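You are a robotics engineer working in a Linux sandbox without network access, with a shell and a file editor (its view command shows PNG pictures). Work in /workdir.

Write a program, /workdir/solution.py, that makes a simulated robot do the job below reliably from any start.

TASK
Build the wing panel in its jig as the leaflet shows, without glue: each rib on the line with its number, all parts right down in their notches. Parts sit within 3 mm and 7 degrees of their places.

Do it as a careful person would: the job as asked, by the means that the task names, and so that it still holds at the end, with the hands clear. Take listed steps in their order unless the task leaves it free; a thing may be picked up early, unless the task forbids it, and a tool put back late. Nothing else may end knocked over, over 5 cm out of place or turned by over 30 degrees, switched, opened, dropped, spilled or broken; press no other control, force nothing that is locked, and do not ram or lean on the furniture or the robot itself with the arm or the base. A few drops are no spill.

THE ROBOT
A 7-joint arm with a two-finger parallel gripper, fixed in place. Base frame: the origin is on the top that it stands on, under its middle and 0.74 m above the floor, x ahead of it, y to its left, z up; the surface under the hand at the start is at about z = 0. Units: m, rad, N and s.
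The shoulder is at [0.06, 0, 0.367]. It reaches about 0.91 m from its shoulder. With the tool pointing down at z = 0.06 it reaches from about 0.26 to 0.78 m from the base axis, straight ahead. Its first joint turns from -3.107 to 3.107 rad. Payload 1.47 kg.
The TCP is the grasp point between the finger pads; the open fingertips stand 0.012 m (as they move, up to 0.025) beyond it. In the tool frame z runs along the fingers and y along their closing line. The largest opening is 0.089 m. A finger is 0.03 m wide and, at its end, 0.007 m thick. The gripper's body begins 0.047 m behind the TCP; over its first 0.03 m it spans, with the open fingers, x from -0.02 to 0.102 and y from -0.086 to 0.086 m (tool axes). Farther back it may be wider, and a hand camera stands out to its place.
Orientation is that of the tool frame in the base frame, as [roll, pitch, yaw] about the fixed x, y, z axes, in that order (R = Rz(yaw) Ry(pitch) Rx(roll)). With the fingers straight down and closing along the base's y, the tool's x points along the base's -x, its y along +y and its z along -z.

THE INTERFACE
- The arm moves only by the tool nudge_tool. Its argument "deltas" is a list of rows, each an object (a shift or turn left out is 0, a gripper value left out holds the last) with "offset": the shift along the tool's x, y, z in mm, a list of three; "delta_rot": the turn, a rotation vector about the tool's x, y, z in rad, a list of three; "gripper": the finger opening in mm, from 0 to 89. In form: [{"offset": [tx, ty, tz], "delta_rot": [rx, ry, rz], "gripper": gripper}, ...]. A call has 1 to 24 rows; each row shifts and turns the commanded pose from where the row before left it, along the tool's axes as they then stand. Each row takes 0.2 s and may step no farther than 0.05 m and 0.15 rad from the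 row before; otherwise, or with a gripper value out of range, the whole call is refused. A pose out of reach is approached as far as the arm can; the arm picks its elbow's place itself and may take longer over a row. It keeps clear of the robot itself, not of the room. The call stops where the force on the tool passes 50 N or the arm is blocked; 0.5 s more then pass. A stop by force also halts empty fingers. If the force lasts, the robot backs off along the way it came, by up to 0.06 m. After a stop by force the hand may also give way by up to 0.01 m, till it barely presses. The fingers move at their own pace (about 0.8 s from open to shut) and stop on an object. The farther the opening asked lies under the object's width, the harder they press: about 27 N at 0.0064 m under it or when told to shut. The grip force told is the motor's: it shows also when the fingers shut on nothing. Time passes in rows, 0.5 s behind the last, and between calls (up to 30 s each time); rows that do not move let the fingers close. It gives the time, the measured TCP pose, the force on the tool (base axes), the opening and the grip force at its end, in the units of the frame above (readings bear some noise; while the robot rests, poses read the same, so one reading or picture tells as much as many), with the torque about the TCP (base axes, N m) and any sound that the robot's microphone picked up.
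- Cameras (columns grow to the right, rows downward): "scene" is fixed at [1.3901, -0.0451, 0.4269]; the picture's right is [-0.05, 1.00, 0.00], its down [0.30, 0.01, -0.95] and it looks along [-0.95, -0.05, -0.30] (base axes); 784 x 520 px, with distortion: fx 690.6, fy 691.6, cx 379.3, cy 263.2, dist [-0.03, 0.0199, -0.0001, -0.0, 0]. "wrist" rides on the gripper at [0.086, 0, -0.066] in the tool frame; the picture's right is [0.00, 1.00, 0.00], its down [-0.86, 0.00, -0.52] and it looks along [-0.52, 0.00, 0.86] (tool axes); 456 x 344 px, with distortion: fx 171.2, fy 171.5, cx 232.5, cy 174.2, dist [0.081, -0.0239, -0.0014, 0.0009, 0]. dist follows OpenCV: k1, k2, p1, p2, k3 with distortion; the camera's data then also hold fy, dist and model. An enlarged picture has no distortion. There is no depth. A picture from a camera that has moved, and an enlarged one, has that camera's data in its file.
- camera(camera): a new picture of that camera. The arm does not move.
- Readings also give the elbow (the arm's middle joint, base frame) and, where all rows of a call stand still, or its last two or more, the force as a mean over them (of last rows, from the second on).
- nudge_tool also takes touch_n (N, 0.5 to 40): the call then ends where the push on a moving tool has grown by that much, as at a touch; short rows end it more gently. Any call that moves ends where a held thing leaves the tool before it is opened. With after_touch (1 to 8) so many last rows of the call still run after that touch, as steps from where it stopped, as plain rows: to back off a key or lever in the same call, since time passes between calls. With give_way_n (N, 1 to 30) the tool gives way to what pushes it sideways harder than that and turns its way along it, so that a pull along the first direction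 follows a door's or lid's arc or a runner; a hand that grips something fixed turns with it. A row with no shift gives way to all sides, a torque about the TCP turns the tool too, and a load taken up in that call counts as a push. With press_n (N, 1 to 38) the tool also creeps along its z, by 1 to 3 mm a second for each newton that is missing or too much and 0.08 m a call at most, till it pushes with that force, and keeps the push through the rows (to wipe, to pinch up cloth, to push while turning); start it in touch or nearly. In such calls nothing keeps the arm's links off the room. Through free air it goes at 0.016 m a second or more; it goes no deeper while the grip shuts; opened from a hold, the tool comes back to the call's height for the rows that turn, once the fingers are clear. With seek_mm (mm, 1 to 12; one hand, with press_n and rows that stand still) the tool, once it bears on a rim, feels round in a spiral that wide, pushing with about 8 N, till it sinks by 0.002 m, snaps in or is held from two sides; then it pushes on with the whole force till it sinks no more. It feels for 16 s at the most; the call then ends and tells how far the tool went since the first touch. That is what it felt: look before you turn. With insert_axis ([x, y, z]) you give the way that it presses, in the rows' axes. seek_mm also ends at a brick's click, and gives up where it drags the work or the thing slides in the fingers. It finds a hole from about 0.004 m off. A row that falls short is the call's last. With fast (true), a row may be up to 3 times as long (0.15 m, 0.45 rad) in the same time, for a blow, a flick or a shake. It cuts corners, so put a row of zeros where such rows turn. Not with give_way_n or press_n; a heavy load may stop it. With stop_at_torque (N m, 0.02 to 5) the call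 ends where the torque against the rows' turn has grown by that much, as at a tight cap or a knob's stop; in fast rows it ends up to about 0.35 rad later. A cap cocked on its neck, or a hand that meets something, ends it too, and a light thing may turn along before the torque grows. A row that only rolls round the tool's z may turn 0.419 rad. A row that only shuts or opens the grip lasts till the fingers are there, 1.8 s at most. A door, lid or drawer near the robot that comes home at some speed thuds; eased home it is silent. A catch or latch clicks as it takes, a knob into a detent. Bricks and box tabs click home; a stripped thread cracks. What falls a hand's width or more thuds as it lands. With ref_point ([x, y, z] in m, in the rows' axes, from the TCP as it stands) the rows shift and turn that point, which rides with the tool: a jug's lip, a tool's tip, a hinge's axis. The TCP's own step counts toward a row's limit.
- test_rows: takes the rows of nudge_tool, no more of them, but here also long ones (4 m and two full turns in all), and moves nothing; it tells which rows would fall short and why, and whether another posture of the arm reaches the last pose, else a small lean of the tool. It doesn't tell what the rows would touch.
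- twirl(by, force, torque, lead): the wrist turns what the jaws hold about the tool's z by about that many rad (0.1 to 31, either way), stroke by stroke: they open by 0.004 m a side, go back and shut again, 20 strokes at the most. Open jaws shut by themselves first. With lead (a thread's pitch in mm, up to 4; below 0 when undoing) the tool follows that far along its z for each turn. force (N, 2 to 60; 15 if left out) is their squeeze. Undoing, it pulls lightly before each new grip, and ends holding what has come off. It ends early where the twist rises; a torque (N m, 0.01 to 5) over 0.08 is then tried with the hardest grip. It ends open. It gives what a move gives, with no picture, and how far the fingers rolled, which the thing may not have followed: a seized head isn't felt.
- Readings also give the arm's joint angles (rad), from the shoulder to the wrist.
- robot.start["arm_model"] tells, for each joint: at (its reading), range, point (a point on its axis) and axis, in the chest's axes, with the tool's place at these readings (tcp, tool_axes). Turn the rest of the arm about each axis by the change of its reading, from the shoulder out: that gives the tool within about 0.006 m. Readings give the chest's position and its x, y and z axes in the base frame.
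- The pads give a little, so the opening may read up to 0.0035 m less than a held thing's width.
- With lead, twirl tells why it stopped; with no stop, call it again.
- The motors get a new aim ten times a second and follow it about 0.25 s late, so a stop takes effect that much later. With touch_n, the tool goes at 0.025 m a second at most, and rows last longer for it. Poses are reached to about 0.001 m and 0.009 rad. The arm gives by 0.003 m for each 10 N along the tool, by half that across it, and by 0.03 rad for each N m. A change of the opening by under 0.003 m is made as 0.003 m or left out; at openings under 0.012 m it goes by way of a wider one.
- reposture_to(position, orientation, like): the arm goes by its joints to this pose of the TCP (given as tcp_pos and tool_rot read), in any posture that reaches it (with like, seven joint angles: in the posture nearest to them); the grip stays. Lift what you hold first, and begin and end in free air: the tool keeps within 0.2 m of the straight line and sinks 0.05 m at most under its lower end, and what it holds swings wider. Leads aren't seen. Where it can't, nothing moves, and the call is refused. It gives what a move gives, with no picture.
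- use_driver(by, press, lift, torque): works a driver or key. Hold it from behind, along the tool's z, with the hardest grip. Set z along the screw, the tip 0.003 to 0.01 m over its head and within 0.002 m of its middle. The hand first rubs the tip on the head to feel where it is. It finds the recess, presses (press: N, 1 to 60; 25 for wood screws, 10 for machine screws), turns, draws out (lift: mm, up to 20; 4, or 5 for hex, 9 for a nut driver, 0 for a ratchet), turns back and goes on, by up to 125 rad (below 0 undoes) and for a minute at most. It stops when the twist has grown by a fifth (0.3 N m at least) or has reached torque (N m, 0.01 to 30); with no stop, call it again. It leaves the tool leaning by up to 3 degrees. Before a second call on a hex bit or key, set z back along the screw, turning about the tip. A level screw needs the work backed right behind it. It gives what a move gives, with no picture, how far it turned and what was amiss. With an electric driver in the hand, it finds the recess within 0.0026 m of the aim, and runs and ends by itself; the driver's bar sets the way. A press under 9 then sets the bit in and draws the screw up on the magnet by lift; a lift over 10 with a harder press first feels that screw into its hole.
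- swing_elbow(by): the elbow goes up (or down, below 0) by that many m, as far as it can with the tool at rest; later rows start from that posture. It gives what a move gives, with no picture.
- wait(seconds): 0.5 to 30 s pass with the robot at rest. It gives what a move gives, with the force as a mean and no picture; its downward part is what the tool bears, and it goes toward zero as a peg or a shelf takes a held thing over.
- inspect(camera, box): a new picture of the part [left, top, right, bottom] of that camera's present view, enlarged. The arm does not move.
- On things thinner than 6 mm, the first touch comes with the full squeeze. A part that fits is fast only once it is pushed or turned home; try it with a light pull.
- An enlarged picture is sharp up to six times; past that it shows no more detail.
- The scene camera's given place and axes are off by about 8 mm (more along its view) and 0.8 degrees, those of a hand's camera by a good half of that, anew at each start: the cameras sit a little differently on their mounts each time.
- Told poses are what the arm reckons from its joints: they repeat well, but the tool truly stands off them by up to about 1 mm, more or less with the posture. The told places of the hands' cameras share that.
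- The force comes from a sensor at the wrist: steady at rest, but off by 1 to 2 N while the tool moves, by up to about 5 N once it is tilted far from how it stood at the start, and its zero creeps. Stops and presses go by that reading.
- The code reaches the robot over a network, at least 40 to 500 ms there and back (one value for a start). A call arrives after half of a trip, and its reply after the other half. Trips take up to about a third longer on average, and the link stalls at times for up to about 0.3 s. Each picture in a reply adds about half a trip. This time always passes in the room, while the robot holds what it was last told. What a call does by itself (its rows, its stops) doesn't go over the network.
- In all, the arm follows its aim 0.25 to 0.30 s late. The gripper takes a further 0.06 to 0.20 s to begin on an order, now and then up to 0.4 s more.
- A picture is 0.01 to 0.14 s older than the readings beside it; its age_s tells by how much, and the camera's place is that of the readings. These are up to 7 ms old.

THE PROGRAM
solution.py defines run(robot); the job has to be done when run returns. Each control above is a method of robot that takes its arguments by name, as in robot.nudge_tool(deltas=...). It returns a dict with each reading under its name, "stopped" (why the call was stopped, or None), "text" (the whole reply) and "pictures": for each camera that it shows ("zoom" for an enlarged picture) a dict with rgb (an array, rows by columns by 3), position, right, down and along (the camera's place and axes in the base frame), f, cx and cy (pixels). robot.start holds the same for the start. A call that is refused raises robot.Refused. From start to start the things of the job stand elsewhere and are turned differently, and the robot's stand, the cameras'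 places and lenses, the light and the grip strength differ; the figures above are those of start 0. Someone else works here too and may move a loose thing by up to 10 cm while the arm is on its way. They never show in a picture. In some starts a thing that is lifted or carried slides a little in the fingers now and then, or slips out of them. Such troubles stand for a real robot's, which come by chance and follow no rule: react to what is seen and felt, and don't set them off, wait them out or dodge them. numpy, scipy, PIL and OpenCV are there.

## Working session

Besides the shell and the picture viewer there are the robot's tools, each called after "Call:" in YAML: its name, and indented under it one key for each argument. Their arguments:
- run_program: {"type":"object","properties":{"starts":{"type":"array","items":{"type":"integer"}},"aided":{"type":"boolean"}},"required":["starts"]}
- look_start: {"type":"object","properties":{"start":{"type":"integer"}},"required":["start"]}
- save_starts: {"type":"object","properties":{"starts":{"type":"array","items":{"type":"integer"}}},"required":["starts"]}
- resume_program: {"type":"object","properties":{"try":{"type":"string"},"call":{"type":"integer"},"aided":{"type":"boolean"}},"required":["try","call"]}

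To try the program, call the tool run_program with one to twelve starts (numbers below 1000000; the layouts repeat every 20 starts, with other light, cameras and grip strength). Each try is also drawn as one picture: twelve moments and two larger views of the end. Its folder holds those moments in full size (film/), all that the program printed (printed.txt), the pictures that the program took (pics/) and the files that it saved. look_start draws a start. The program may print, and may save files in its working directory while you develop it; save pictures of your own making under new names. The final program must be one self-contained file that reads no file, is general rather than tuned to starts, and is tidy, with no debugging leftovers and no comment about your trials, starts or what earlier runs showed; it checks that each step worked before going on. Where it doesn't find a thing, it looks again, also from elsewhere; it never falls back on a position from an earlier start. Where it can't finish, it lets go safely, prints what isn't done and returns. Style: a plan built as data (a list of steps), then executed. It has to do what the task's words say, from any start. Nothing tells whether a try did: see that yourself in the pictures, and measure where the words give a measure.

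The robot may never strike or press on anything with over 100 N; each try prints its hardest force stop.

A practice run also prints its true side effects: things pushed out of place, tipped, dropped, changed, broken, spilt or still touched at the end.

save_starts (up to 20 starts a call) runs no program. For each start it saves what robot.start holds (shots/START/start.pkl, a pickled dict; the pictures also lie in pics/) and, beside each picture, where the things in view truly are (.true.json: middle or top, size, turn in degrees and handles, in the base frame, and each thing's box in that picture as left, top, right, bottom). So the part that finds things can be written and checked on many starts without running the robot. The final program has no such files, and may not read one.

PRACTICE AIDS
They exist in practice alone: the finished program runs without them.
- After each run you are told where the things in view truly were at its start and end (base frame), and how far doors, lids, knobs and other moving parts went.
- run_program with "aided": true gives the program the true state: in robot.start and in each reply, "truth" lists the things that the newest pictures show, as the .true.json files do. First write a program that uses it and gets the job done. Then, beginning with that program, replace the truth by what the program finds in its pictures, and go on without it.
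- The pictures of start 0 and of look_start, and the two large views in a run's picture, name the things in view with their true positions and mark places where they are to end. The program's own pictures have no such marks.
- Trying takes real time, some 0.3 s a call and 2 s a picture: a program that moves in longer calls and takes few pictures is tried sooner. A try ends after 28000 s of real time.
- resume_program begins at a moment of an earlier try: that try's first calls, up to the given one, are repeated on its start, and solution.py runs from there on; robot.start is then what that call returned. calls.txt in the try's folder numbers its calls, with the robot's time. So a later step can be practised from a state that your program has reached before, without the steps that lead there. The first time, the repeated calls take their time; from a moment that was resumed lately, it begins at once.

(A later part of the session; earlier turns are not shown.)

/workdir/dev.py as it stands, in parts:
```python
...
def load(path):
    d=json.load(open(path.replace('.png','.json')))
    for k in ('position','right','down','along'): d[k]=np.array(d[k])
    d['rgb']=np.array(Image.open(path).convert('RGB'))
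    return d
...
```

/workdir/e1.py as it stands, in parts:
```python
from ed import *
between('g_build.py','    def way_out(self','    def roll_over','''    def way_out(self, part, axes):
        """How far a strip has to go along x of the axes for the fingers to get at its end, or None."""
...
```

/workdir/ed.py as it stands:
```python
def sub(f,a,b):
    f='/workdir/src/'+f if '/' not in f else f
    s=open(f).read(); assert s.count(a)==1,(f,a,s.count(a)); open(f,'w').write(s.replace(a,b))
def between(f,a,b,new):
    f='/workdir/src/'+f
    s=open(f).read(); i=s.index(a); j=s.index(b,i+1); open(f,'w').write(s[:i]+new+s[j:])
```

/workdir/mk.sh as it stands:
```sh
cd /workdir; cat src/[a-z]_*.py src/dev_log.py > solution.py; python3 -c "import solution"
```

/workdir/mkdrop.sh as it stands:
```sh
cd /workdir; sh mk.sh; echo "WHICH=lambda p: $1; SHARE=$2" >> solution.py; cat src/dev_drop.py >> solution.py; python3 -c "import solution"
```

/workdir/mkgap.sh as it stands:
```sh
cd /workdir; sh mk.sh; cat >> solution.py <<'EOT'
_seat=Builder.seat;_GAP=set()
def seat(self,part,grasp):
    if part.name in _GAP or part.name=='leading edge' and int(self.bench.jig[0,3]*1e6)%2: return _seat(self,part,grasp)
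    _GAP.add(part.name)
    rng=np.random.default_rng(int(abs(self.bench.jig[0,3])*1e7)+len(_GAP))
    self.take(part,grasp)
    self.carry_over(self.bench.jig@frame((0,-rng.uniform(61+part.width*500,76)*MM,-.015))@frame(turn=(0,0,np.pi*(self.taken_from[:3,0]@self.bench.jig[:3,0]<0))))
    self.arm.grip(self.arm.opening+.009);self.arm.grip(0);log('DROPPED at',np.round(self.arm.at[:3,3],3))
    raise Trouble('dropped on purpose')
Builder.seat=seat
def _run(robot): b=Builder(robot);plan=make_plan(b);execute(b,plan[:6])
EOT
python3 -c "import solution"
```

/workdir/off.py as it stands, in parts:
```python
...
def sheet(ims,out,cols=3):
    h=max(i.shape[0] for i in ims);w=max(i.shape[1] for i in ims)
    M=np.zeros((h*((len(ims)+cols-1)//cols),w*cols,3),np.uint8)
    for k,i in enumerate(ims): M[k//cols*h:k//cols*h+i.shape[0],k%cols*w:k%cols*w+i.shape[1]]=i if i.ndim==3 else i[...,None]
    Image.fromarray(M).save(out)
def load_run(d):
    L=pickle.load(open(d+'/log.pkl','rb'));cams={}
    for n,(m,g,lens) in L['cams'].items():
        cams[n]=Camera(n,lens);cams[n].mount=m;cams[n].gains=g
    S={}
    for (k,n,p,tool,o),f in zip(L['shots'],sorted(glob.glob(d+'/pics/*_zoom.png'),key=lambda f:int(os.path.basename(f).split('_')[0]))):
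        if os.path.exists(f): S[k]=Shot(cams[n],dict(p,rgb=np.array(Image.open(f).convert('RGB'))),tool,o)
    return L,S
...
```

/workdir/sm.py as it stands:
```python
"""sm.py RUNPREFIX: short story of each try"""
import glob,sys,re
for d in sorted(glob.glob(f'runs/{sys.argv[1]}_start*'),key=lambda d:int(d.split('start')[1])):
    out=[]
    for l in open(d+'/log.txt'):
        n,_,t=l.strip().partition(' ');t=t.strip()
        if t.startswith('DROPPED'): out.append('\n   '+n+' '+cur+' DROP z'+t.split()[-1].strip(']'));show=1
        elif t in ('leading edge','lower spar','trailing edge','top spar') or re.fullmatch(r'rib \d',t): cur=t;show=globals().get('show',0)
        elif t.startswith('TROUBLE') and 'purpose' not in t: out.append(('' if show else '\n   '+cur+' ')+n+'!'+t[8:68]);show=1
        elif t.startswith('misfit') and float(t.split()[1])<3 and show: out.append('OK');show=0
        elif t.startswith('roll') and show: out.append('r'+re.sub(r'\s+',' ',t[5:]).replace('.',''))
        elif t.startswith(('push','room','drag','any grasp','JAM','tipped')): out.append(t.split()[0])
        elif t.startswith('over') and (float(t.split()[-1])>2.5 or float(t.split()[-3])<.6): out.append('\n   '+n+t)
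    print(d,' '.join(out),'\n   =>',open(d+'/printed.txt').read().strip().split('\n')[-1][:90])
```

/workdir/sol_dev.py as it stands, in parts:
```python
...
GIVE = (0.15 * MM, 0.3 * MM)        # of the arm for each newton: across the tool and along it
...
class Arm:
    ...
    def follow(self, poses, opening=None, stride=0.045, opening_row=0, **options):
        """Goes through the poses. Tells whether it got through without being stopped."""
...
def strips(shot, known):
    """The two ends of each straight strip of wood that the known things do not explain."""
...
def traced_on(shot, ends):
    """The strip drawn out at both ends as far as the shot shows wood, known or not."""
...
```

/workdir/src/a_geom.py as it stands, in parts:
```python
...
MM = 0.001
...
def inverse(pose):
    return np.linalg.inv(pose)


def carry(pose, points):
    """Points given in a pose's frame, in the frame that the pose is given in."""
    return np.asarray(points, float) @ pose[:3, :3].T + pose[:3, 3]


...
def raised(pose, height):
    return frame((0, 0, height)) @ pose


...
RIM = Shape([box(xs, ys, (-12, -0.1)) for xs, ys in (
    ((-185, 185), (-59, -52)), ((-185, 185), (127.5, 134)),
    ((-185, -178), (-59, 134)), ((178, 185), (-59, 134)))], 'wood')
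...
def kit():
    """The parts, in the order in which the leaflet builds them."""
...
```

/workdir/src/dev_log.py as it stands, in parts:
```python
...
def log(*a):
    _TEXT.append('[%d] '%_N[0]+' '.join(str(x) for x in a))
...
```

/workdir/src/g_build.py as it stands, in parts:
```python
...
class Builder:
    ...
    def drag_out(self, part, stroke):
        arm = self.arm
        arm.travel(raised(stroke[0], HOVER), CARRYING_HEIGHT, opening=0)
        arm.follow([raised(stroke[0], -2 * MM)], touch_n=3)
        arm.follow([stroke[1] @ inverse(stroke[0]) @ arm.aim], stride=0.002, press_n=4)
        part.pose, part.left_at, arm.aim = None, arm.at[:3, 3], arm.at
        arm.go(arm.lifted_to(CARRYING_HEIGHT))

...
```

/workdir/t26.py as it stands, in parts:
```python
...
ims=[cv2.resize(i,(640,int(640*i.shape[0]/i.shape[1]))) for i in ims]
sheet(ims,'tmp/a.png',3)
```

```bash
cd /workdir && python3 sm.py 034
```

```text
runs/034_start8 
   [106] lower spar DROP z0.056 r0 [ 0 -68 -8] push r0 [ 52 -69 -8] any r0 [ 0 74 4] OK 
   [183] trailing edge DROP z0.054 r1 [ 0 -68 -6] drag r1 [ 1 -84 -6] any r1 [-0 72 6] OK 
   => The wing panel is built.
runs/034_start11 
   [103] lower spar DROP z0.056 r1 [ 0 -70 -8] push r1 [ 54 -69 -8] any r0 [-0 71 4] OK 
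   [181] trailing edge DROP z0.054 r0 [ 1 -75 -6] drag r1 [ 0 -90 -6] OK 
   => The wing panel is built.
runs/034_start14 
   [105] lower spar DROP z0.055 r1 [ -1 -71 -8] room r1 [ -0 -70 -8] drag r1 [ -2 -87 -8] OK 
   [193] trailing edge DROP z0.055 r1 [ -0 -70 -6] drag r1 [ -0 -85 -6] any r2 [ 0 73 6] OK 
   => The wing panel is built.
```

```bash
cd /workdir && grep -n -B7 -A6 "~" runs/034_start14/log.txt | grep -v ease | grep -B6 -A5 -E "50|passed" | cut -c1-260 | head -40; python3 - <<'EOF'
import pickle,numpy as np
np.set_printoptions(suppress=True,linewidth=200,precision=3)
L=pickle.load(open('/workdir/runs/034_start14/log.pkl','rb'));E=np.array(L['elb'])
import re
for l in open('/workdir/runs/034_start14/log.txt'):
    if '~' in l and 'changed by as much' not in l: print(l[:300])
    if 'drag' in l:
        k=int(l[1:l.index(']')]);print(E[(E[:,0]>k)&(E[:,0]<k+6)][:,[0,1,2,3,14,15,16,17,18]])
EOF
```

```text
94-[204]        | trailing edge 22592 0.88 0.92 [-0.    0.01  1.  ] 135 | trailing edge 22704 0.78 0.83 [ 0.   0.1 -1. ] -45 | trailing edge 22314 0.78 0.82 [ 0.  0. -1.] -45
95-[204]   identify [ 0.39  -0.125  0.018] trailing edge 0.88
96-[204]   misfit 186.9
97-[204]   roll 1 [ -0. -70.  -6.]
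98-[204]   drag 0.13
99:[206]     ~ nudge_tool stopped in row 1: the force on the tool changed by as much as was asked; the commanded pose now lies on the row's line, as far along as the tool got []
100:[207]     ~ nudge_tool stopped in row 11: the force on the tool passed its limit at 50 N (the readings are from after the stop); the commanded pose is now the measured one []
101-[218]        | trailing edge 21802 0.83 0.87 [0.   0.02 1.  ] 135 | trailing edge 21668 0.78 0.81 [ 0.    0.01 -1.  ] -45 | trailing edge 21459 0.69 0.76 [ 0.   -0.08 -1.  ] -45
102-[218]   identify [ 0.403 -0.116  0.018] trailing edge 0.83
103-[218]   misfit 203.1
104-[218]   roll 1 [ -0. -85.  -6.]
105-[218]   any grasp 0.003299999999999999 [-0.     3.142 -0.15   0.12 ]
[[140.      0.485  -0.214   0.073   0.4     0.      0.1     0.    221.1  ]
 [141.      0.484  -0.215   0.032   0.4    -0.1     0.2     0.    223.8  ]
 [142.      0.501  -0.199   0.032   0.      0.7     2.3     0.    226.6  ]
 [143.      0.5    -0.198   0.089   0.1     0.     -0.3     0.    227.7  ]
 [144.      0.48   -0.034   0.199   0.2    -0.1     0.1     0.    230.2  ]]
[[205.      0.482  -0.217   0.076   0.3    -0.1     0.1     0.    322.   ]
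 [206.      0.482  -0.218   0.035  -0.1    -0.1     0.3     0.    324.8  ]
 [207.      0.495  -0.205   0.035   0.4    -0.3     0.1     0.    327.5  ]
 [208.      0.494  -0.205   0.089   0.3    -0.1    -0.1     0.    328.6  ]
 [209.      0.48   -0.034   0.2     0.2     0.2    -0.1     0.    331.1  ]]
[207]     ~ nudge_tool stopped in row 11: the force on the tool passed its limit at 50 N (the readings are from after the stop); the commanded pose is now the measured one []
```

```bash
cd /workdir && python3 - <<'EOF'
from ed import *
sub('g_build.py','''        arm.follow([stroke[1] @ inverse(stroke[0]) @ arm.aim], stride=0.002, press_n=4)
        part.pose, part.left_at, arm.aim = None, arm.at[:3, 3], arm.at
''','''        pressed = raised(arm.at, -5 * GIVE[1])
        arm.follow([pressed, stroke[1] @ inverse(stroke[0]) @ pressed], stride=0.003, touch_n=10)
        part.pose, part.left_at = None, arm.at[:3, 3]
''')
EOF
sh mkgap.sh
```

```text
(no output)
```

Call:
run_program:
  starts: [14,15]

```text
start 14: the program ran to its end; ended at 558 s after 343 calls; force stops 0; side effects: none; picture: runs/035_start14/film.png
truly, at the start (base frame, m): leading edge middle [0.492, -0.024, 0.019], turned 135.0 degrees; trailing edge middle [0.415, -0.1, 0.018], turned 135.0 degrees; spruce spar middle [0.466, -0.049, 0.016], turned 135.0 degrees; spruce spar middle [0.44, -0.074, 0.016], turned 135.0 degrees; wing rib middle [0.547, -0.373, 0.019], turned 137.0 degrees; wing rib middle [0.243, 0.1, 0.019], turned 141.0 degrees; wing rib middle [0.576, -0.392, 0.019], turned 137.0 degrees; wing rib middle [0.504, -0.319, 0.019], turned 137.0 degrees; wing rib middle [0.196, 0.15, 0.019], turned 141.0 degrees; wing rib middle [0.532, -0.339, 0.019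], turned 137.0 degrees; wing rib middle [0.279, 0.09, 0.019], turned 141.0 degrees; wing rib middle [0.228, 0.135, 0.019], turned 141.0 degrees; leaflet middle [0.136, -0.392, 0.133], turned 121.0 degrees; glue bottle middle [0.297, -0.65, 0.088], turned 155.0 degrees
truly, at the end (base frame, m): leading edge middle [0.369, -0.147, 0.019], turned 135.0 degrees; trailing edge middle [0.272, -0.244, 0.018], turned 127.0 degrees; spruce spar middle [0.457, -0.06, 0.016], turned 137.0 degrees; spruce spar middle [0.34, -0.177, 0.016], turned 135.0 degrees; wing rib middle [0.547, -0.373, 0.019], turned 137.0 degrees; wing rib middle [0.243, 0.1, 0.019], turned 141.0 degrees; wing rib middle [0.576, -0.392, 0.019], turned 137.0 degrees; wing rib middle [0.504, -0.319, 0.019], turned 137.0 degrees; wing rib middle [0.196, 0.15, 0.019], turned 141.0 degrees; wing rib middle [0.532, -0.339, 0.019], turned 137.0 degrees; wing rib middle [0.279, 0.09, 0.019], turned 141.0 degrees; wing rib middle [0.228, 0.135, 0.019], turned 141.0 degrees; leaflet middle [0.136, -0.392, 0.133], turned 121.0 degrees; stick rest middle [0.454, -0.065, 0.006], turned 135.0 degrees; rib holder middle [0.547, -0.348, 0.007], turned 137.0 degrees; glue bottle middle [0.297, -0.65, 0.088], turned 155.0 degrees
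Trying to seat the leading edge: dropped on purpose.
Trying to seat the lower spar: dropped on purpose.
Trying to seat the trailing edge: dropped on purpose.
The wing panel is built.

start 15: the program ran to its end; ended at 719 s after 390 calls; force stops 0; side effects: none; picture: runs/035_start15/film.png
truly, at the start (base frame, m): leading edge middle [0.667, -0.06, 0.019], turned 136.0 degrees; trailing edge middle [0.592, -0.138, 0.018], turned 136.0 degrees; spruce spar middle [0.642, -0.086, 0.016], turned 136.0 degrees; spruce spar middle [0.617, -0.112, 0.016], turned 136.0 degrees; wing rib middle [0.628, -0.438, 0.019], turned 141.0 degrees; wing rib middle [0.244, -0.005, 0.019], turned 102.0 degrees; wing rib middle [0.658, -0.455, 0.019], turned 141.0 degrees; wing rib middle [0.581, -0.388, 0.019], turned 141.0 degrees; wing rib middle [0.239, 0.064, 0.019], turned 102.0 degrees; wing rib middle [0.611, -0.405, 0.019], turned 141.0 degrees; wing rib middle [0.266, -0.035, 0.019], turned 102.0 degrees; wing rib middle [0.255, 0.032, 0.019], turned 102.0 degrees; stick rest middle [0.63, -0.099, 0.006], turned 136.0 degrees; rib holder middle [0.256, 0.015, 0.007], turned 102.0 degrees; leaflet middle [0.29, -0.376, 0.133], turned 131.0 degrees
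truly, at the end (base frame, m): leading edge middle [0.511, -0.146, 0.019], turned 135.0 degrees; trailing edge middle [0.414, -0.243, 0.018], turned 127.0 degrees; spruce spar middle [0.646, -0.082, 0.016], turned 138.0 degrees; spruce spar middle [0.482, -0.177, 0.016], turned 135.0 degrees; wing rib middle [0.628, -0.438, 0.019], turned 141.0 degrees; wing rib middle [0.244, -0.005, 0.019], turned 102.0 degrees; wing rib middle [0.658, -0.455, 0.019], turned 141.0 degrees; wing rib middle [0.581, -0.388, 0.019], turned 141.0 degrees; wing rib middle [0.239, 0.064, 0.019], turned 102.0 degrees; wing rib middle [0.611, -0.405, 0.019], turned 141.0 degrees; wing rib middle [0.266, -0.035, 0.019], turned 102.0 degrees; wing rib middle [0.255, 0.032, 0.019], turned 102.0 degrees; leaflet middle [0.29, -0.376, 0.133], turned 131.0 degrees; rib holder middle [0.627, -0.413, 0.007], turned 141.0 degrees; stick rest middle [0.635, -0.094, 0.006], turned 137.0 degrees; rib holder middle [0.256, 0.015, 0.007], turned 102.0 degrees
Trying to seat the leading edge: dropped on purpose.
Trying to seat the leading edge: the leading edge does not come to sit right.
Trying to seat the lower spar: dropped on purpose.
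Trying to seat the lower spar: the lower spar does not come to sit right.
Trying to seat the trailing edge: dropped on purpose.
The wing panel is built.
```

```bash
cd /workdir && python3 sm.py 035; grep -A3 drag runs/035_start*/log.txt | grep "~" | cut -c1-110; sh mkdrop.sh "p.is_rib or p.name=='top spar'" 0.5
```

```text
runs/035_start14 
   [77] leading edge DROP z0.054 r0 [ -0 -69 -5] room r1 [ -0 -69 -5] drag r1 [ -1 -72 -5] drag r1 [ -2 -80 -5] drag r0 [ -3 -90 -5] OK 
   [188] lower spar DROP z0.054 r1 [ -0 -75 -8] drag r1 [ -1 -81 -8] drag r1 [ -1 -88 -8] OK 
   [279] trailing edge DROP z0.054 r1 [ 0 -73 -6] drag r2 [ -1 -90 -6] OK 
   => The wing panel is built.
runs/035_start15 
   [79] leading edge DROP z0.051 r0 [ 1 -74 -5] drag r0 [ -1 -76 -5] drag r0 [ -1 -76 -5] drag r0 [ -1 -79 -5] drag r0 [ -2 -82 -5] any r0 [-0 72 7] [182]!the leading edge does not come to sit right OK 
   [204] lower spar DROP z0.054 r1 [ -1 -66 -8] drag r1 [ -1 -74 -8] drag r1 [ -1 -81 -8] drag r1 [ -1 -82 -8] drag r0 [ -2 -89 -8] any r1 [ 0 71 4] [306]!the lower spar does not come to sit right OK 
   [330] trailing edge DROP z0.054 r1 [ 0 -75 -6] drag r2 [ -0 -93 -6] OK 
   => The wing panel is built.
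runs/035_start14/log.txt-[113]     ~ nudge_tool stopped in row 1: the force on the tool changed by as much as 
runs/035_start14/log.txt-[125]     ~ nudge_tool stopped in row 1: the force on the tool changed by as much as 
runs/035_start14/log.txt-[139]     ~ nudge_tool stopped in row 1: the force on the tool changed by as much as 
runs/035_start14/log.txt-[201]     ~ nudge_tool stopped in row 1: the force on the tool changed by as much as 
runs/035_start14/log.txt-[215]     ~ nudge_tool stopped in row 1: the force on the tool changed by as much as 
runs/035_start14/log.txt-[292]     ~ nudge_tool stopped in row 1: the force on the tool changed by as much as 
runs/035_start15/log.txt-[90]     ~ nudge_tool stopped in row 1: the force on the tool changed by as much as w
runs/035_start15/log.txt-[91]     ~ nudge_tool stopped in row 4: the force on the tool changed by as much as w
runs/035_start15/log.txt-[103]     ~ nudge_tool stopped in row 1: the force on the tool changed by as much as 
runs/035_start15/log.txt-[118]     ~ nudge_tool stopped in row 1: the force on the tool changed by as much as 
runs/035_start15/log.txt-[130]     ~ nudge_tool stopped in row 1: the force on the tool changed by as much as 
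runs/035_start15/log.txt-[131]     ~ nudge_tool stopped in row 4: the force on the tool changed by as much as 
runs/035_start15/log.txt-[215]     ~ nudge_tool stopped in row 1: the force on the tool changed by as much as 
runs/035_start15/log.txt-[229]     ~ nudge_tool stopped in row 1: the force on the tool changed by as much as 
runs/035_start15/log.txt-[243]     ~ nudge_tool stopped in row 1: the force on the tool changed by as much as 
runs/035_start15/log.txt-[244]     ~ nudge_tool stopped in row 4: the force on the tool changed by as much as 
runs/035_start15/log.txt-[256]     ~ nudge_tool stopped in row 1: the force on the tool changed by as much as 
runs/035_start15/log.txt-[341]     ~ nudge_tool stopped in row 1: the force on the tool changed by as much as 
```

Call:
run_program:
  starts: [11,13,2,14]

```text
start 11: the program ran to its end; ended at 375 s after 230 calls; force stops 0; side effects: none; picture: runs/036_start11/film.png
truly, at the start (base frame, m): leading edge middle [0.636, -0.032, 0.019], turned 132.0 degrees; trailing edge middle [0.556, -0.104, 0.018], turned 132.0 degrees; spruce spar middle [0.609, -0.056, 0.016], turned 132.0 degrees; spruce spar middle [0.583, -0.08, 0.016], turned 132.0 degrees; wing rib middle [0.682, -0.389, 0.019], turned 135.0 degrees; wing rib middle [0.28, 0.004, 0.019], turned 127.0 degrees; wing rib middle [0.71, -0.409, 0.019], turned 135.0 degrees; wing rib middle [0.64, -0.334, 0.019], turned 135.0 degrees; wing rib middle [0.246, 0.064, 0.019], turned 127.0 degrees; wing rib middle [0.668, -0.354, 0.019], turned 135.0 degrees; wing rib middle [0.312, -0.014, 0.019], turned 127.0 degrees; wing rib middle [0.273, 0.042, 0.019], turned 127.0 degrees; stick rest middle [0.596, -0.068, 0.006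], turned 132.0 degrees; rib holder middle [0.282, 0.027, 0.007], turned 127.0 degrees
truly, at the end (base frame, m): leading edge middle [0.511, -0.146, 0.019], turned 135.0 degrees; trailing edge middle [0.413, -0.243, 0.018], turned 127.0 degrees; spruce spar middle [0.609, -0.056, 0.016], turned 132.0 degrees; spruce spar middle [0.481, -0.177, 0.016], turned 135.0 degrees; wing rib middle [0.559, -0.305, 0.025], turned 135.0 degrees; wing rib middle [0.333, -0.053, 0.013], turned 139.0 degrees; wing rib middle [0.709, -0.409, 0.019], turned 134.0 degrees; wing rib middle [0.64, -0.333, 0.019], turned 134.0 degrees; wing rib middle [0.246, 0.064, 0.019], turned 127.0 degrees; wing rib middle [0.668, -0.354, 0.019], turned 134.0 degrees; wing rib middle [0.311, -0.014, 0.019], turned 127.0 degrees; wing rib middle [0.273, 0.042, 0.019], turned 127.0 degrees; rib holder middle [0.281, 0.027, 0.007], turned 127.0 degrees; stick rest middle [0.596, -0.068, 0.006], turned 132.0 degrees; leaflet middle [0.249, -0.394, 0.133], turned 131.0 degrees; masking tape middle [-0.007, -0.233, 0.013], turned -45.0 degrees
Trying to seat the rib 1: dropped on purpose.
Trying to seat the rib 2: dropped on purpose.
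Trying to seat the rib 2: the fingers cannot get at the rib 2.
Trying to seat the rib 2: the fingers cannot get at the rib 2.
Trying to seat the rib 2: the fingers cannot get at the rib 2.
Trying to seat the rib 2: the fingers cannot get at the rib 2.
Not done: seat the rib 2; seat the rib 3; seat the rib 4; seat the rib 5; seat the rib 6; seat the rib 7; seat the rib 8; look the ribs over; seat the top spar; look the panel over.

start 13: the program ran to its end; ended at 902 s after 547 calls; force stops 0; side effects: none; picture: runs/036_start13/film.png
truly, at the start (base frame, m): leading edge middle [0.498, -0.226, 0.019], turned 120.0 degrees; trailing edge middle [0.476, -0.024, 0.018], turned 134.0 degrees; spruce spar middle [0.527, 0.026, 0.016], turned 134.0 degrees; spruce spar middle [0.502, 0.001, 0.016], turned 134.0 degrees; wing rib middle [0.682, -0.389, 0.019], turned 135.0 degrees; wing rib middle [0.264, 0.004, 0.019], turned 109.0 degrees; wing rib middle [0.71, -0.409, 0.019], turned 135.0 degrees; wing rib middle [0.64, -0.334, 0.019], turned 135.0 degrees; wing rib middle [0.25, 0.071, 0.019], turned 109.0 degrees; wing rib middle [0.668, -0.354, 0.019], turned 135.0 degrees; wing rib middle [0.289, -0.023, 0.019], turned 109.0 degrees; wing rib middle [0.269, 0.042, 0.019], turned 109.0 degrees; leaflet middle [0.318, -0.371, 0.133], turned 136.0 degrees; glue bottle middle [0.439, -0.65, 0.088], turned 155.0 degrees; rib holder middle [0.683, -0.364, 0.007], turned 135.0 degrees
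truly, at the end (base frame, m): leading edge middle [0.511, -0.147, 0.019], turned 135.0 degrees; trailing edge middle [0.414, -0.243, 0.018], turned 127.0 degrees; spruce spar middle [0.527, 0.026, 0.016], turned 134.0 degrees; spruce spar middle [0.481, -0.177, 0.016], turned 135.0 degrees; wing rib middle [0.559, -0.307, 0.025], turned 134.0 degrees; wing rib middle [0.441, -0.187, 0.026], turned -142.0 degrees; wing rib middle [0.711, -0.41, 0.019], turned 135.0 degrees; wing rib middle [0.642, -0.336, 0.019], turned 135.0 degrees; wing rib middle [0.25, 0.071, 0.019], turned 109.0 degrees; wing rib middle [0.67, -0.357, 0.019], turned 135.0 degrees; wing rib middle [0.289, -0.024, 0.019], turned 109.0 degrees; wing rib middle [0.269, 0.042, 0.019], turned 109.0 degrees; rib holder middle [0.273, 0.024, 0.007], turned 109.0 degrees; stick rest middle [0.515, 0.013, 0.006], turned 134.0 degrees; leaflet middle [0.318, -0.371, 0.133], turned 136.0 degrees
Trying to seat the rib 1: dropped on purpose.
Trying to seat the rib 1: stopped in row 1: the held thing left the tool; the commanded pose is now the measured one.
Trying to seat the rib 2: dropped on purpose.
Trying to seat the rib 2: the rib 2 is nowhere to be seen.
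Trying to seat the rib 2: the rib 2 is nowhere to be seen.
Trying to seat the rib 2: the rib 2 is nowhere to be seen.
Trying to seat the rib 2: the rib 2 is nowhere to be seen.
Not done: seat the rib 2; seat the rib 3; seat the rib 4; seat the rib 5; seat the rib 6; seat the rib 7; seat the rib 8; look the ribs over; seat the top spar; look the panel over.

start 2: the program ran to its end; ended at 391 s after 229 calls; force stops 0; side effects: none; picture: runs/036_start2/film.png
truly, at the start (base frame, m): leading edge middle [0.536, -0.01, 0.019], turned 136.0 degrees; trailing edge middle [0.46, -0.087, 0.018], turned 136.0 degrees; spruce spar middle [0.511, -0.036, 0.016], turned 136.0 degrees; spruce spar middle [0.486, -0.061, 0.016], turned 136.0 degrees; wing rib middle [0.628, -0.37, 0.019], turned 137.0 degrees; wing rib middle [0.222, 0.007, 0.019], turned 128.0 degrees; wing rib middle [0.657, -0.389, 0.019], turned 137.0 degrees; wing rib middle [0.584, -0.318, 0.019], turned 137.0 degrees; wing rib middle [0.187, 0.066, 0.019], turned 128.0 degrees; wing rib middle [0.613, -0.337, 0.019], turned 137.0 degrees; wing rib middle [0.255, -0.01, 0.019], turned 128.0 degrees; wing rib middle [0.215, 0.045, 0.019], turned 128.0 degrees; leaflet middle [0.19, -0.407, 0.133], turned 137.0 degrees; masking tape middle [-0.078, -0.233, 0.013], turned -45.0 degrees
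truly, at the end (base frame, m): leading edge middle [0.44, -0.146, 0.019], turned 135.0 degrees; trailing edge middle [0.343, -0.243, 0.018], turned 127.0 degrees; spruce spar middle [0.511, -0.036, 0.016], turned 136.0 degrees; spruce spar middle [0.411, -0.177, 0.016], turned 135.0 degrees; wing rib middle [0.489, -0.306, 0.025], turned 135.0 degrees; wing rib middle [0.209, 0.016, 0.015], turned 28.0 degrees; wing rib middle [0.656, -0.389, 0.019], turned 137.0 degrees; wing rib middle [0.584, -0.318, 0.019], turned 137.0 degrees; wing rib middle [0.187, 0.066, 0.019], turned 128.0 degrees; wing rib middle [0.612, -0.336, 0.019], turned 137.0 degrees; wing rib middle [0.255, -0.01, 0.019], turned 128.0 degrees; wing rib middle [0.215, 0.045, 0.019], turned 128.0 degrees; rib holder middle [0.224, 0.03, 0.007], turned 128.0 degrees; stick rest middle [0.498, -0.048, 0.006], turned 136.0 degrees; leaflet middle [0.19, -0.407, 0.133], turned 137.0 degrees
Trying to seat the rib 2: dropped on purpose.
Trying to seat the rib 2: the fingers did not close on the rib 2.
Trying to seat the rib 2: the fingers cannot get at the rib 2.
Trying to seat the rib 2: the fingers cannot get at the rib 2.
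Trying to seat the rib 2: the fingers cannot get at the rib 2.
Not done: seat the rib 2; seat the rib 3; seat the rib 4; seat the rib 5; seat the rib 6; seat the rib 7; seat the rib 8; look the ribs over; seat the top spar; look the panel over.

start 14: the program ran to its end; ended at 903 s after 618 calls; force stops 0; side effects: none; picture: runs/036_start14/film.png
truly, at the start (base frame, m): leading edge middle [0.492, -0.024, 0.019], turned 135.0 degrees; trailing edge middle [0.415, -0.1, 0.018], turned 135.0 degrees; spruce spar middle [0.466, -0.049, 0.016], turned 135.0 degrees; spruce spar middle [0.44, -0.074, 0.016], turned 135.0 degrees; wing rib middle [0.547, -0.373, 0.019], turned 137.0 degrees; wing rib middle [0.243, 0.1, 0.019], turned 141.0 degrees; wing rib middle [0.576, -0.392, 0.019], turned 137.0 degrees; wing rib middle [0.504, -0.319, 0.019], turned 137.0 degrees; wing rib middle [0.196, 0.15, 0.019], turned 141.0 degrees; wing rib middle [0.532, -0.339, 0.019], turned 137.0 degrees; wing rib middle [0.279, 0.09, 0.019], turned 141.0 degrees; wing rib middle [0.228, 0.135, 0.019], turned 141.0 degrees; leaflet middle [0.136, -0.392, 0.133], turned 121.0 degrees; glue bottle middle [0.297, -0.65, 0.088], turned 155.0 degrees
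truly, at the end (base frame, m): leading edge middle [0.369, -0.146, 0.019], turned 135.0 degrees; trailing edge middle [0.272, -0.243, 0.018], turned 127.0 degrees; spruce spar middle [0.466, -0.049, 0.016], turned 135.0 degrees; spruce spar middle [0.34, -0.177, 0.016], turned 135.0 degrees; wing rib middle [0.418, -0.306, 0.025], turned 135.0 degrees; wing rib middle [0.39, -0.274, 0.025], turned 135.0 degrees; wing rib middle [0.362, -0.243, 0.025], turned 135.0 degrees; wing rib middle [0.335, -0.21, 0.025], turned 135.0 degrees; wing rib middle [0.307, -0.178, 0.025], turned 135.0 degrees; wing rib middle [0.485, -0.301, 0.009], turned -45.0 degrees; wing rib middle [0.279, 0.09, 0.019], turned 141.0 degrees; wing rib middle [0.228, 0.135, 0.019], turned 141.0 degrees; stick rest middle [0.453, -0.062, 0.006], turned 135.0 degrees; leaflet middle [0.136, -0.392, 0.133], turned 121.0 degrees; rib holder middle [0.239, 0.123, 0.007], turned 141.0 degrees
Trying to seat the rib 1: dropped on purpose.
Trying to seat the rib 3: dropped on purpose.
Trying to seat the rib 5: dropped on purpose.
Trying to seat the rib 6: dropped on purpose.
Trying to seat the rib 6: the rib 6 is nowhere to be seen.
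Trying to seat the rib 6: the rib 6 is nowhere to be seen.
Trying to seat the rib 6: the rib 6 is nowhere to be seen.
Trying to seat the rib 6: the rib 6 is nowhere to be seen.
Not done: seat the rib 6; seat the rib 7; seat the rib 8; look the ribs over; seat the top spar; look the panel over.
```

```bash
cd /workdir && python3 sm.py 036
```

```text
runs/036_start2 
   [192] rib 2 DROP z0.083 r-90 [271 7 3] any [212]!the fingers did not close on the rib 2 r-90 [278 6 3] [217]!the fingers cannot get at the rib 2 r-90 [278 6 3] [222]!the fingers cannot get at the rib 2 r-90 [278 6 3] [227]!the fingers cannot get at the rib 2 
   => Not done: seat the rib 2; seat the rib 3; seat the rib 4; seat the rib 5; seat the rib 6; 
runs/036_start11 r1 [ -8 -212 7] OK 
   [166] rib 1 DROP z r0 [-231 17 13] OK 
   [204] rib 2 DROP z r0 [192 17 1] [213]!the fingers cannot get at the rib 2 r0 [192 17 1] [218]!the fingers cannot get at the rib 2 r0 [192 17 1] [223]!the fingers cannot get at the rib 2 r0 [192 17 0] [228]!the fingers cannot get at the rib 2 
   => Not done: seat the rib 2; seat the rib 3; seat the rib 4; seat the rib 5; seat the rib 6; 
runs/036_start13 r0 [-47 23 7] OK 
   [171] rib 1 DROP z r-90 [-245 39 3] any r-90 [ 309 -124 -10] tipped r0 [ 274 -121 0] [242]!stopped in row 1: the held thing left the tool; the commande r0 [ 279 -126 0] OK 
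   [289] rib 2 DROP z [349]!the rib 2 is nowhere to be seen [414]!the rib 2 is nowhere to be seen [480]!the rib 2 is nowhere to be seen [545]!the rib 2 is nowhere to be seen 
   => Not done: seat the rib 2; seat the rib 3; seat the rib 4; seat the rib 5; seat the rib 6; 
runs/036_start14 r0 [ -0 -216 7] OK 
   [175] rib 1 DROP z0.084 r90 [-273 -11 4] any r90 [-247 -174 -10] tipped r0 [-235 -168 -0] OK 
   [304] rib 3 DROP z0.088 r0 [-318 -18 6] OK 
   [366] rib 5 DROP z0.057 r0 [ 331 -129 6] OK 
   [406] rib 6 DROP z [452]!the rib 6 is nowhere to be seen [507]!the rib 6 is nowhere to be seen [561]!the rib 6 is nowhere to be seen [616]!the rib 6 is nowhere to be seen 
   => Not done: seat the rib 6; seat the rib 7; seat the rib 8; look the ribs over; seat the top
```

```bash
cd /workdir && python3 - <<'EOF'
from off import *
ims=[]
for d,ks in (('036_start11',[211,213]),('036_start2',[215,217]),('036_start13',None),('036_start14',None)):
    L,S=load_run('runs/'+d)
    if ks is None:
        k0={'036_start13':290,'036_start14':407}[d];ks=[k for k in S if k>k0][:2]
    ks=[min(S,key=lambda q:abs(q-k)) for k in ks];print(d,ks)
    for k in ks:
        im=S[k].raw.astype(np.uint8).copy();im=cv2.resize(im,(500,int(500*im.shape[0]/im.shape[1])),interpolation=cv2.INTER_AREA);cv2.putText(im,d[4:]+' '+str(k),(3,15),0,.5,(255,0,255),1);ims.append(im)
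sheet(ims,'tmp/a.png',4)
EOF
grep -A14 DROPPED runs/036_start13/log.txt | tail -12 | cut -c1-230; grep -A12 DROPPED runs/036_start14/log.txt | tail -11 | cut -c1-230;  grep -A22 DROPPED runs/036_start2/log.txt | cut -c1-130
```

```text
036_start11 [211, 213]
036_start2 [215, 217]
036_start13 [292, 294]
036_start14 [409, 411]
[296]        | rib 5 9924 0.80 0.72 [-0.01  1.   -0.01] 38 | rib 5 8832 0.32 0.28 [-0.02 -1.   -0.  ] -143 | rib 5 7964 0.33 0.35 [-0.02 -1.    0.  ] 36
[296]   identify [ 0.452 -0.177  0.018] rib 5 0.72
[301]        | rib 2 -12588 0.00 0.12 [0.03 0.   1.  ] 44
[301]   refit rib 2 [0. 0. 0.] [  0.9   0.    4.8   4.2 -27.6 -12.7]
[314]        | rib 6 4583 0.87 0.89 [-0.01  0.    1.  ] 18 | rib 4 4534 0.85 0.87 [0.01 0.   1.  ] 18 | rib 3 4396 0.81 0.83 [0.02 0.   1.  ] 18
[314]   identify [0.252 0.071 0.018] rib 6 0.87
[322]        | top spar 16327 1.00 1.00 [-0.    0.01  1.  ] 134
[322]   identify [0.528 0.027 0.018] top spar 1.0
[329]        | rib 6 5091 0.95 0.95 [0.   0.13 0.99] 44 | rib 7 4935 0.87 0.88 [-0.01  0.14  0.99] 44 | rib 6 4173 0.55 0.52 [ 0.03 -0.11 -0.99] 44
[329]   identify [ 0.672 -0.357  0.018] rib 6 0.95
[335]        | rib 6 4541 0.89 0.91 [-0.01  0.    1.  ] 18 | rib 4 4491 0.87 0.88 [0.01 0.   1.  ] 18 | rib 3 4368 0.82 0.84 [0.01 0.   1.  ] 18
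[335]   identify [0.252 0.071 0.018] rib 6 0.89
[407] rib 6
[413]        | rib 6 4695 0.28 0.38 [ 0.   -1.   -0.02] -135 | rib 6 4844 0.38 0.34 [-0.09  1.   -0.01] 49 | rib 7 4641 0.38 0.35 [-0.03  1.   -0.01] 50
[413]   identify [ 0.486 -0.301  0.018] rib 6 0.28
[418]        | rib 6 -12620 0.01 0.12 [-0.02 -0.01  1.  ] 43
[418]   refit rib 6 [0.   0.01 0.  ] [  0.7   1.5   1.5  -8.6  22.1 -34.1]
[426]        | rib 6 4688 0.40 0.35 [-0.1   1.   -0.01] 49 | rib 7 4543 0.38 0.35 [-0.04  1.   -0.  ] 50 | rib 8 4352 0.39 0.35 [-0.04  1.   -0.  ] 50
[426]   identify [ 0.488 -0.303  0.018] rib 6 0.35
[438]        | rib 6 4681 0.39 0.34 [-0.1   1.   -0.01] 49 | rib 7 4534 0.39 0.36 [-0.04  1.   -0.  ] 50 | rib 8 4356 0.40 0.37 [-0.04  1.   -0.  ] 50
[438]   identify [ 0.489 -0.302  0.018] rib 6 0.34
[450]        | rib 6 4545 0.29 0.39 [ 0. -1. -0.] -135 | rib 6 4653 0.40 0.35 [-0.1   1.   -0.01] 49 | rib 7 4407 0.25 0.37 [ 0.01 -1.    0.  ] -135
[450]   identify [ 0.487 -0.303  0.018] rib 6 0.29
[192] DROPPED at [0.234 0.016 0.083]
[192] TROUBLE dropped on purpose
[193] rib 2
[199]   neighbour rib 8 0.93 0.93 [-0.1  0.2 -0.   0.3 -0.  -0.1]
[199]        | rib 2 11232 0.91 0.94 [ 0. -1.  0.] 43 | rib 3 11090 0.86 0.90 [-0.02 -1.    0.  ] 43 | rib 4 10857 0.84 0.89 [-0.0
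[199]   identify [0.215 0.008 0.018] rib 2 0.91
[199]   misfit 391.1
[199]   roll -90 [271.   7.   3.]
[199]   any grasp 0.01 [-0.054  0.    -0.45   0.2  ]
[203]   hover 0.96 [ 0.3  0.4  0.2 -0.   0.1  0.4]
[205]   ease [-0.1  0.1  0.8] [ 0.2 -0.1 -0.2]
[206]   ease [ 0.   0.  -1.3] [-0.1  0.1  0. ]
[207]   ease [-0.3 -0.2 -3.3] [-0.1  0.1  0.1]
[210]   shut 0.0 [ 0.4 -0.1  1.2 -3.5  2.  -2. ] [-0.1 -0.4  0.3]
[212] TROUBLE the fingers did not close on the rib 2
[213] rib 2
[217]        | rib 2 11640 0.89 0.94 [-0. -1.  0.] 39
[217]   refit rib 2 [0.88 0.9 ] [-0.4 -0.1  4.7  1.  61.1  1.8]
[217]   misfit 397.3
[217]   roll -90 [278.   6.   3.]
[217] TROUBLE the fingers cannot get at the rib 2
[218] rib 2
[222]        | rib 2 11228 0.84 0.91 [-0.   -1.    0.01] 39
```

View /workdir/tmp/a.png

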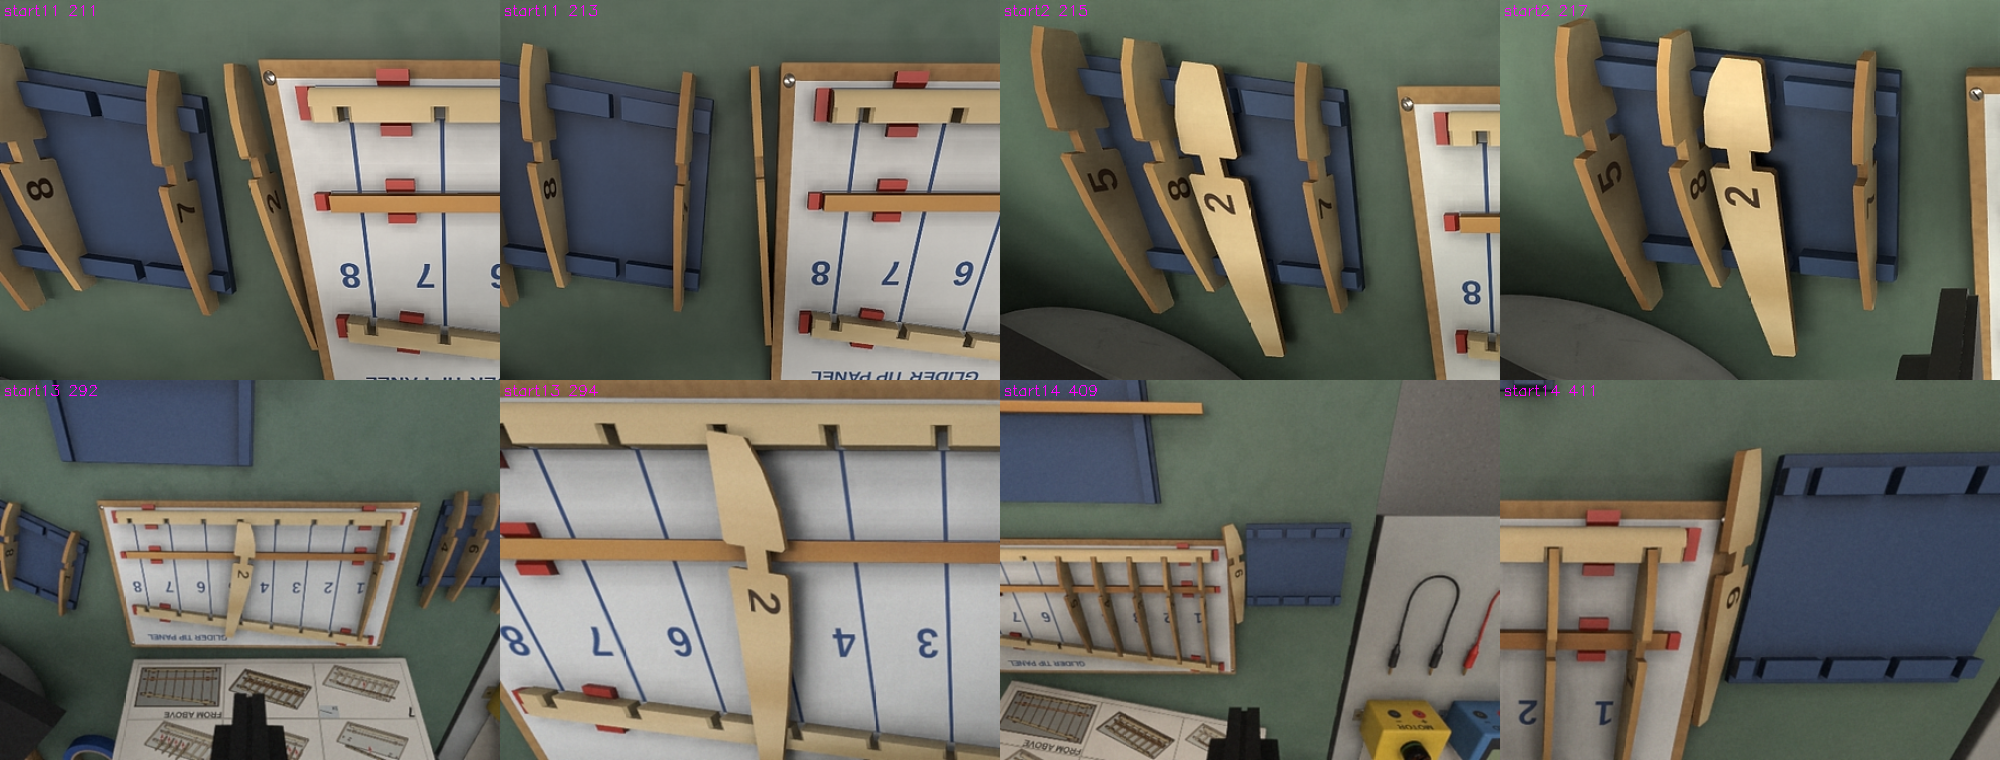

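```bash
cd /workdir && cat > t31.py <<'EOF'
from off import *
np.set_printoptions(suppress=True,linewidth=200,precision=3)
L,S=load_run('runs/036_start13');J=L['jig'];P=kit()
known=[(RIM,J)]+[(p.shape,J@p.seat) for p in P[:4]]
for e in strips(S[292],known): print(np.round(carry(inverse(J),e)/MM).tolist(),round(np.linalg.norm(e[1]-e[0])/MM), np.round(carry(inverse(J),traced_on(S[292],e))/MM).tolist())
print([round(p.length/MM) for p in P])
EOF
python3 t31.py
```

```text
[[-85.0, 375.0, 6.0], [-71.0, 304.0, 6.0]] 72 [[-85.0, 375.0, 6.0], [-71.0, 304.0, 6.0]]
[[-225.0, 197.0, 6.0], [-116.0, 167.0, 6.0]] 113 [[-225.0, 197.0, 6.0], [-116.0, 167.0, 6.0]]
[[-227.0, 225.0, 6.0], [-109.0, 184.0, 6.0]] 124 [[-227.0, 225.0, 6.0], [-109.0, 184.0, 6.0]]
[[-225.0, 67.0, 6.0], [-228.0, -70.0, 6.0]] 137 [[-225.0, 68.0, 6.0], [-228.0, -71.0, 6.0]]
[[-259.0, 58.0, 6.0], [-264.0, -68.0, 6.0]] 126 [[-259.0, 58.0, 6.0], [-264.0, -69.0, 6.0]]
[[-88.0, 195.0, 6.0], [188.0, 223.0, 6.0]] 278 [[-88.0, 195.0, 6.0], [195.0, 223.0, 6.0]]
[[-87.0, 220.0, 6.0], [-17.0, 225.0, 6.0]] 70 [[-87.0, 220.0, 6.0], [-13.0, 226.0, 6.0]]
[[-40.0, 181.0, 6.0], [32.0, 181.0, 6.0]] 72 [[-40.0, 181.0, 6.0], [32.0, 181.0, 6.0]]
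[[106.0, 375.0, 6.0], [190.0, 316.0, 6.0]] 103 [[102.0, 377.0, 6.0], [190.0, 316.0, 6.0]]
[[91.0, 316.0, 6.0], [162.0, 282.0, 6.0]] 79 [[71.0, 326.0, 6.0], [162.0, 282.0, 6.0]]
[[97.0, 337.0, 6.0], [176.0, 296.0, 6.0]] 89 [[96.0, 338.0, 6.0], [176.0, 296.0, 6.0]]
[[53.0, 169.0, 6.0], [175.0, 170.0, 6.0]] 122 [[53.0, 169.0, 6.0], [175.0, 170.0, 6.0]]
[[62.0, 187.0, 6.0], [175.0, 188.0, 6.0]] 112 [[54.0, 186.0, 6.0], [182.0, 188.0, 6.0]]
[[26.0, 81.0, 6.0], [16.0, -41.0, 6.0]] 122 [[28.0, 102.0, 6.0], [15.0, -61.0, 6.0]]
[[271.0, 82.0, 6.0], [216.0, -29.0, 6.0]] 124 [[271.0, 82.0, 6.0], [216.0, -29.0, 6.0]]
[[330.0, 47.0, 6.0], [276.0, -60.0, 6.0]] 119 [[330.0, 47.0, 6.0], [276.0, -60.0, 6.0]]
[[71.0, 326.0, 6.0], [162.0, 282.0, 6.0]] 101 [[71.0, 326.0, 6.0], [162.0, 282.0, 6.0]]
[322, 322, 327, 155, 149, 143, 137, 131, 125, 120, 114, 322]
```

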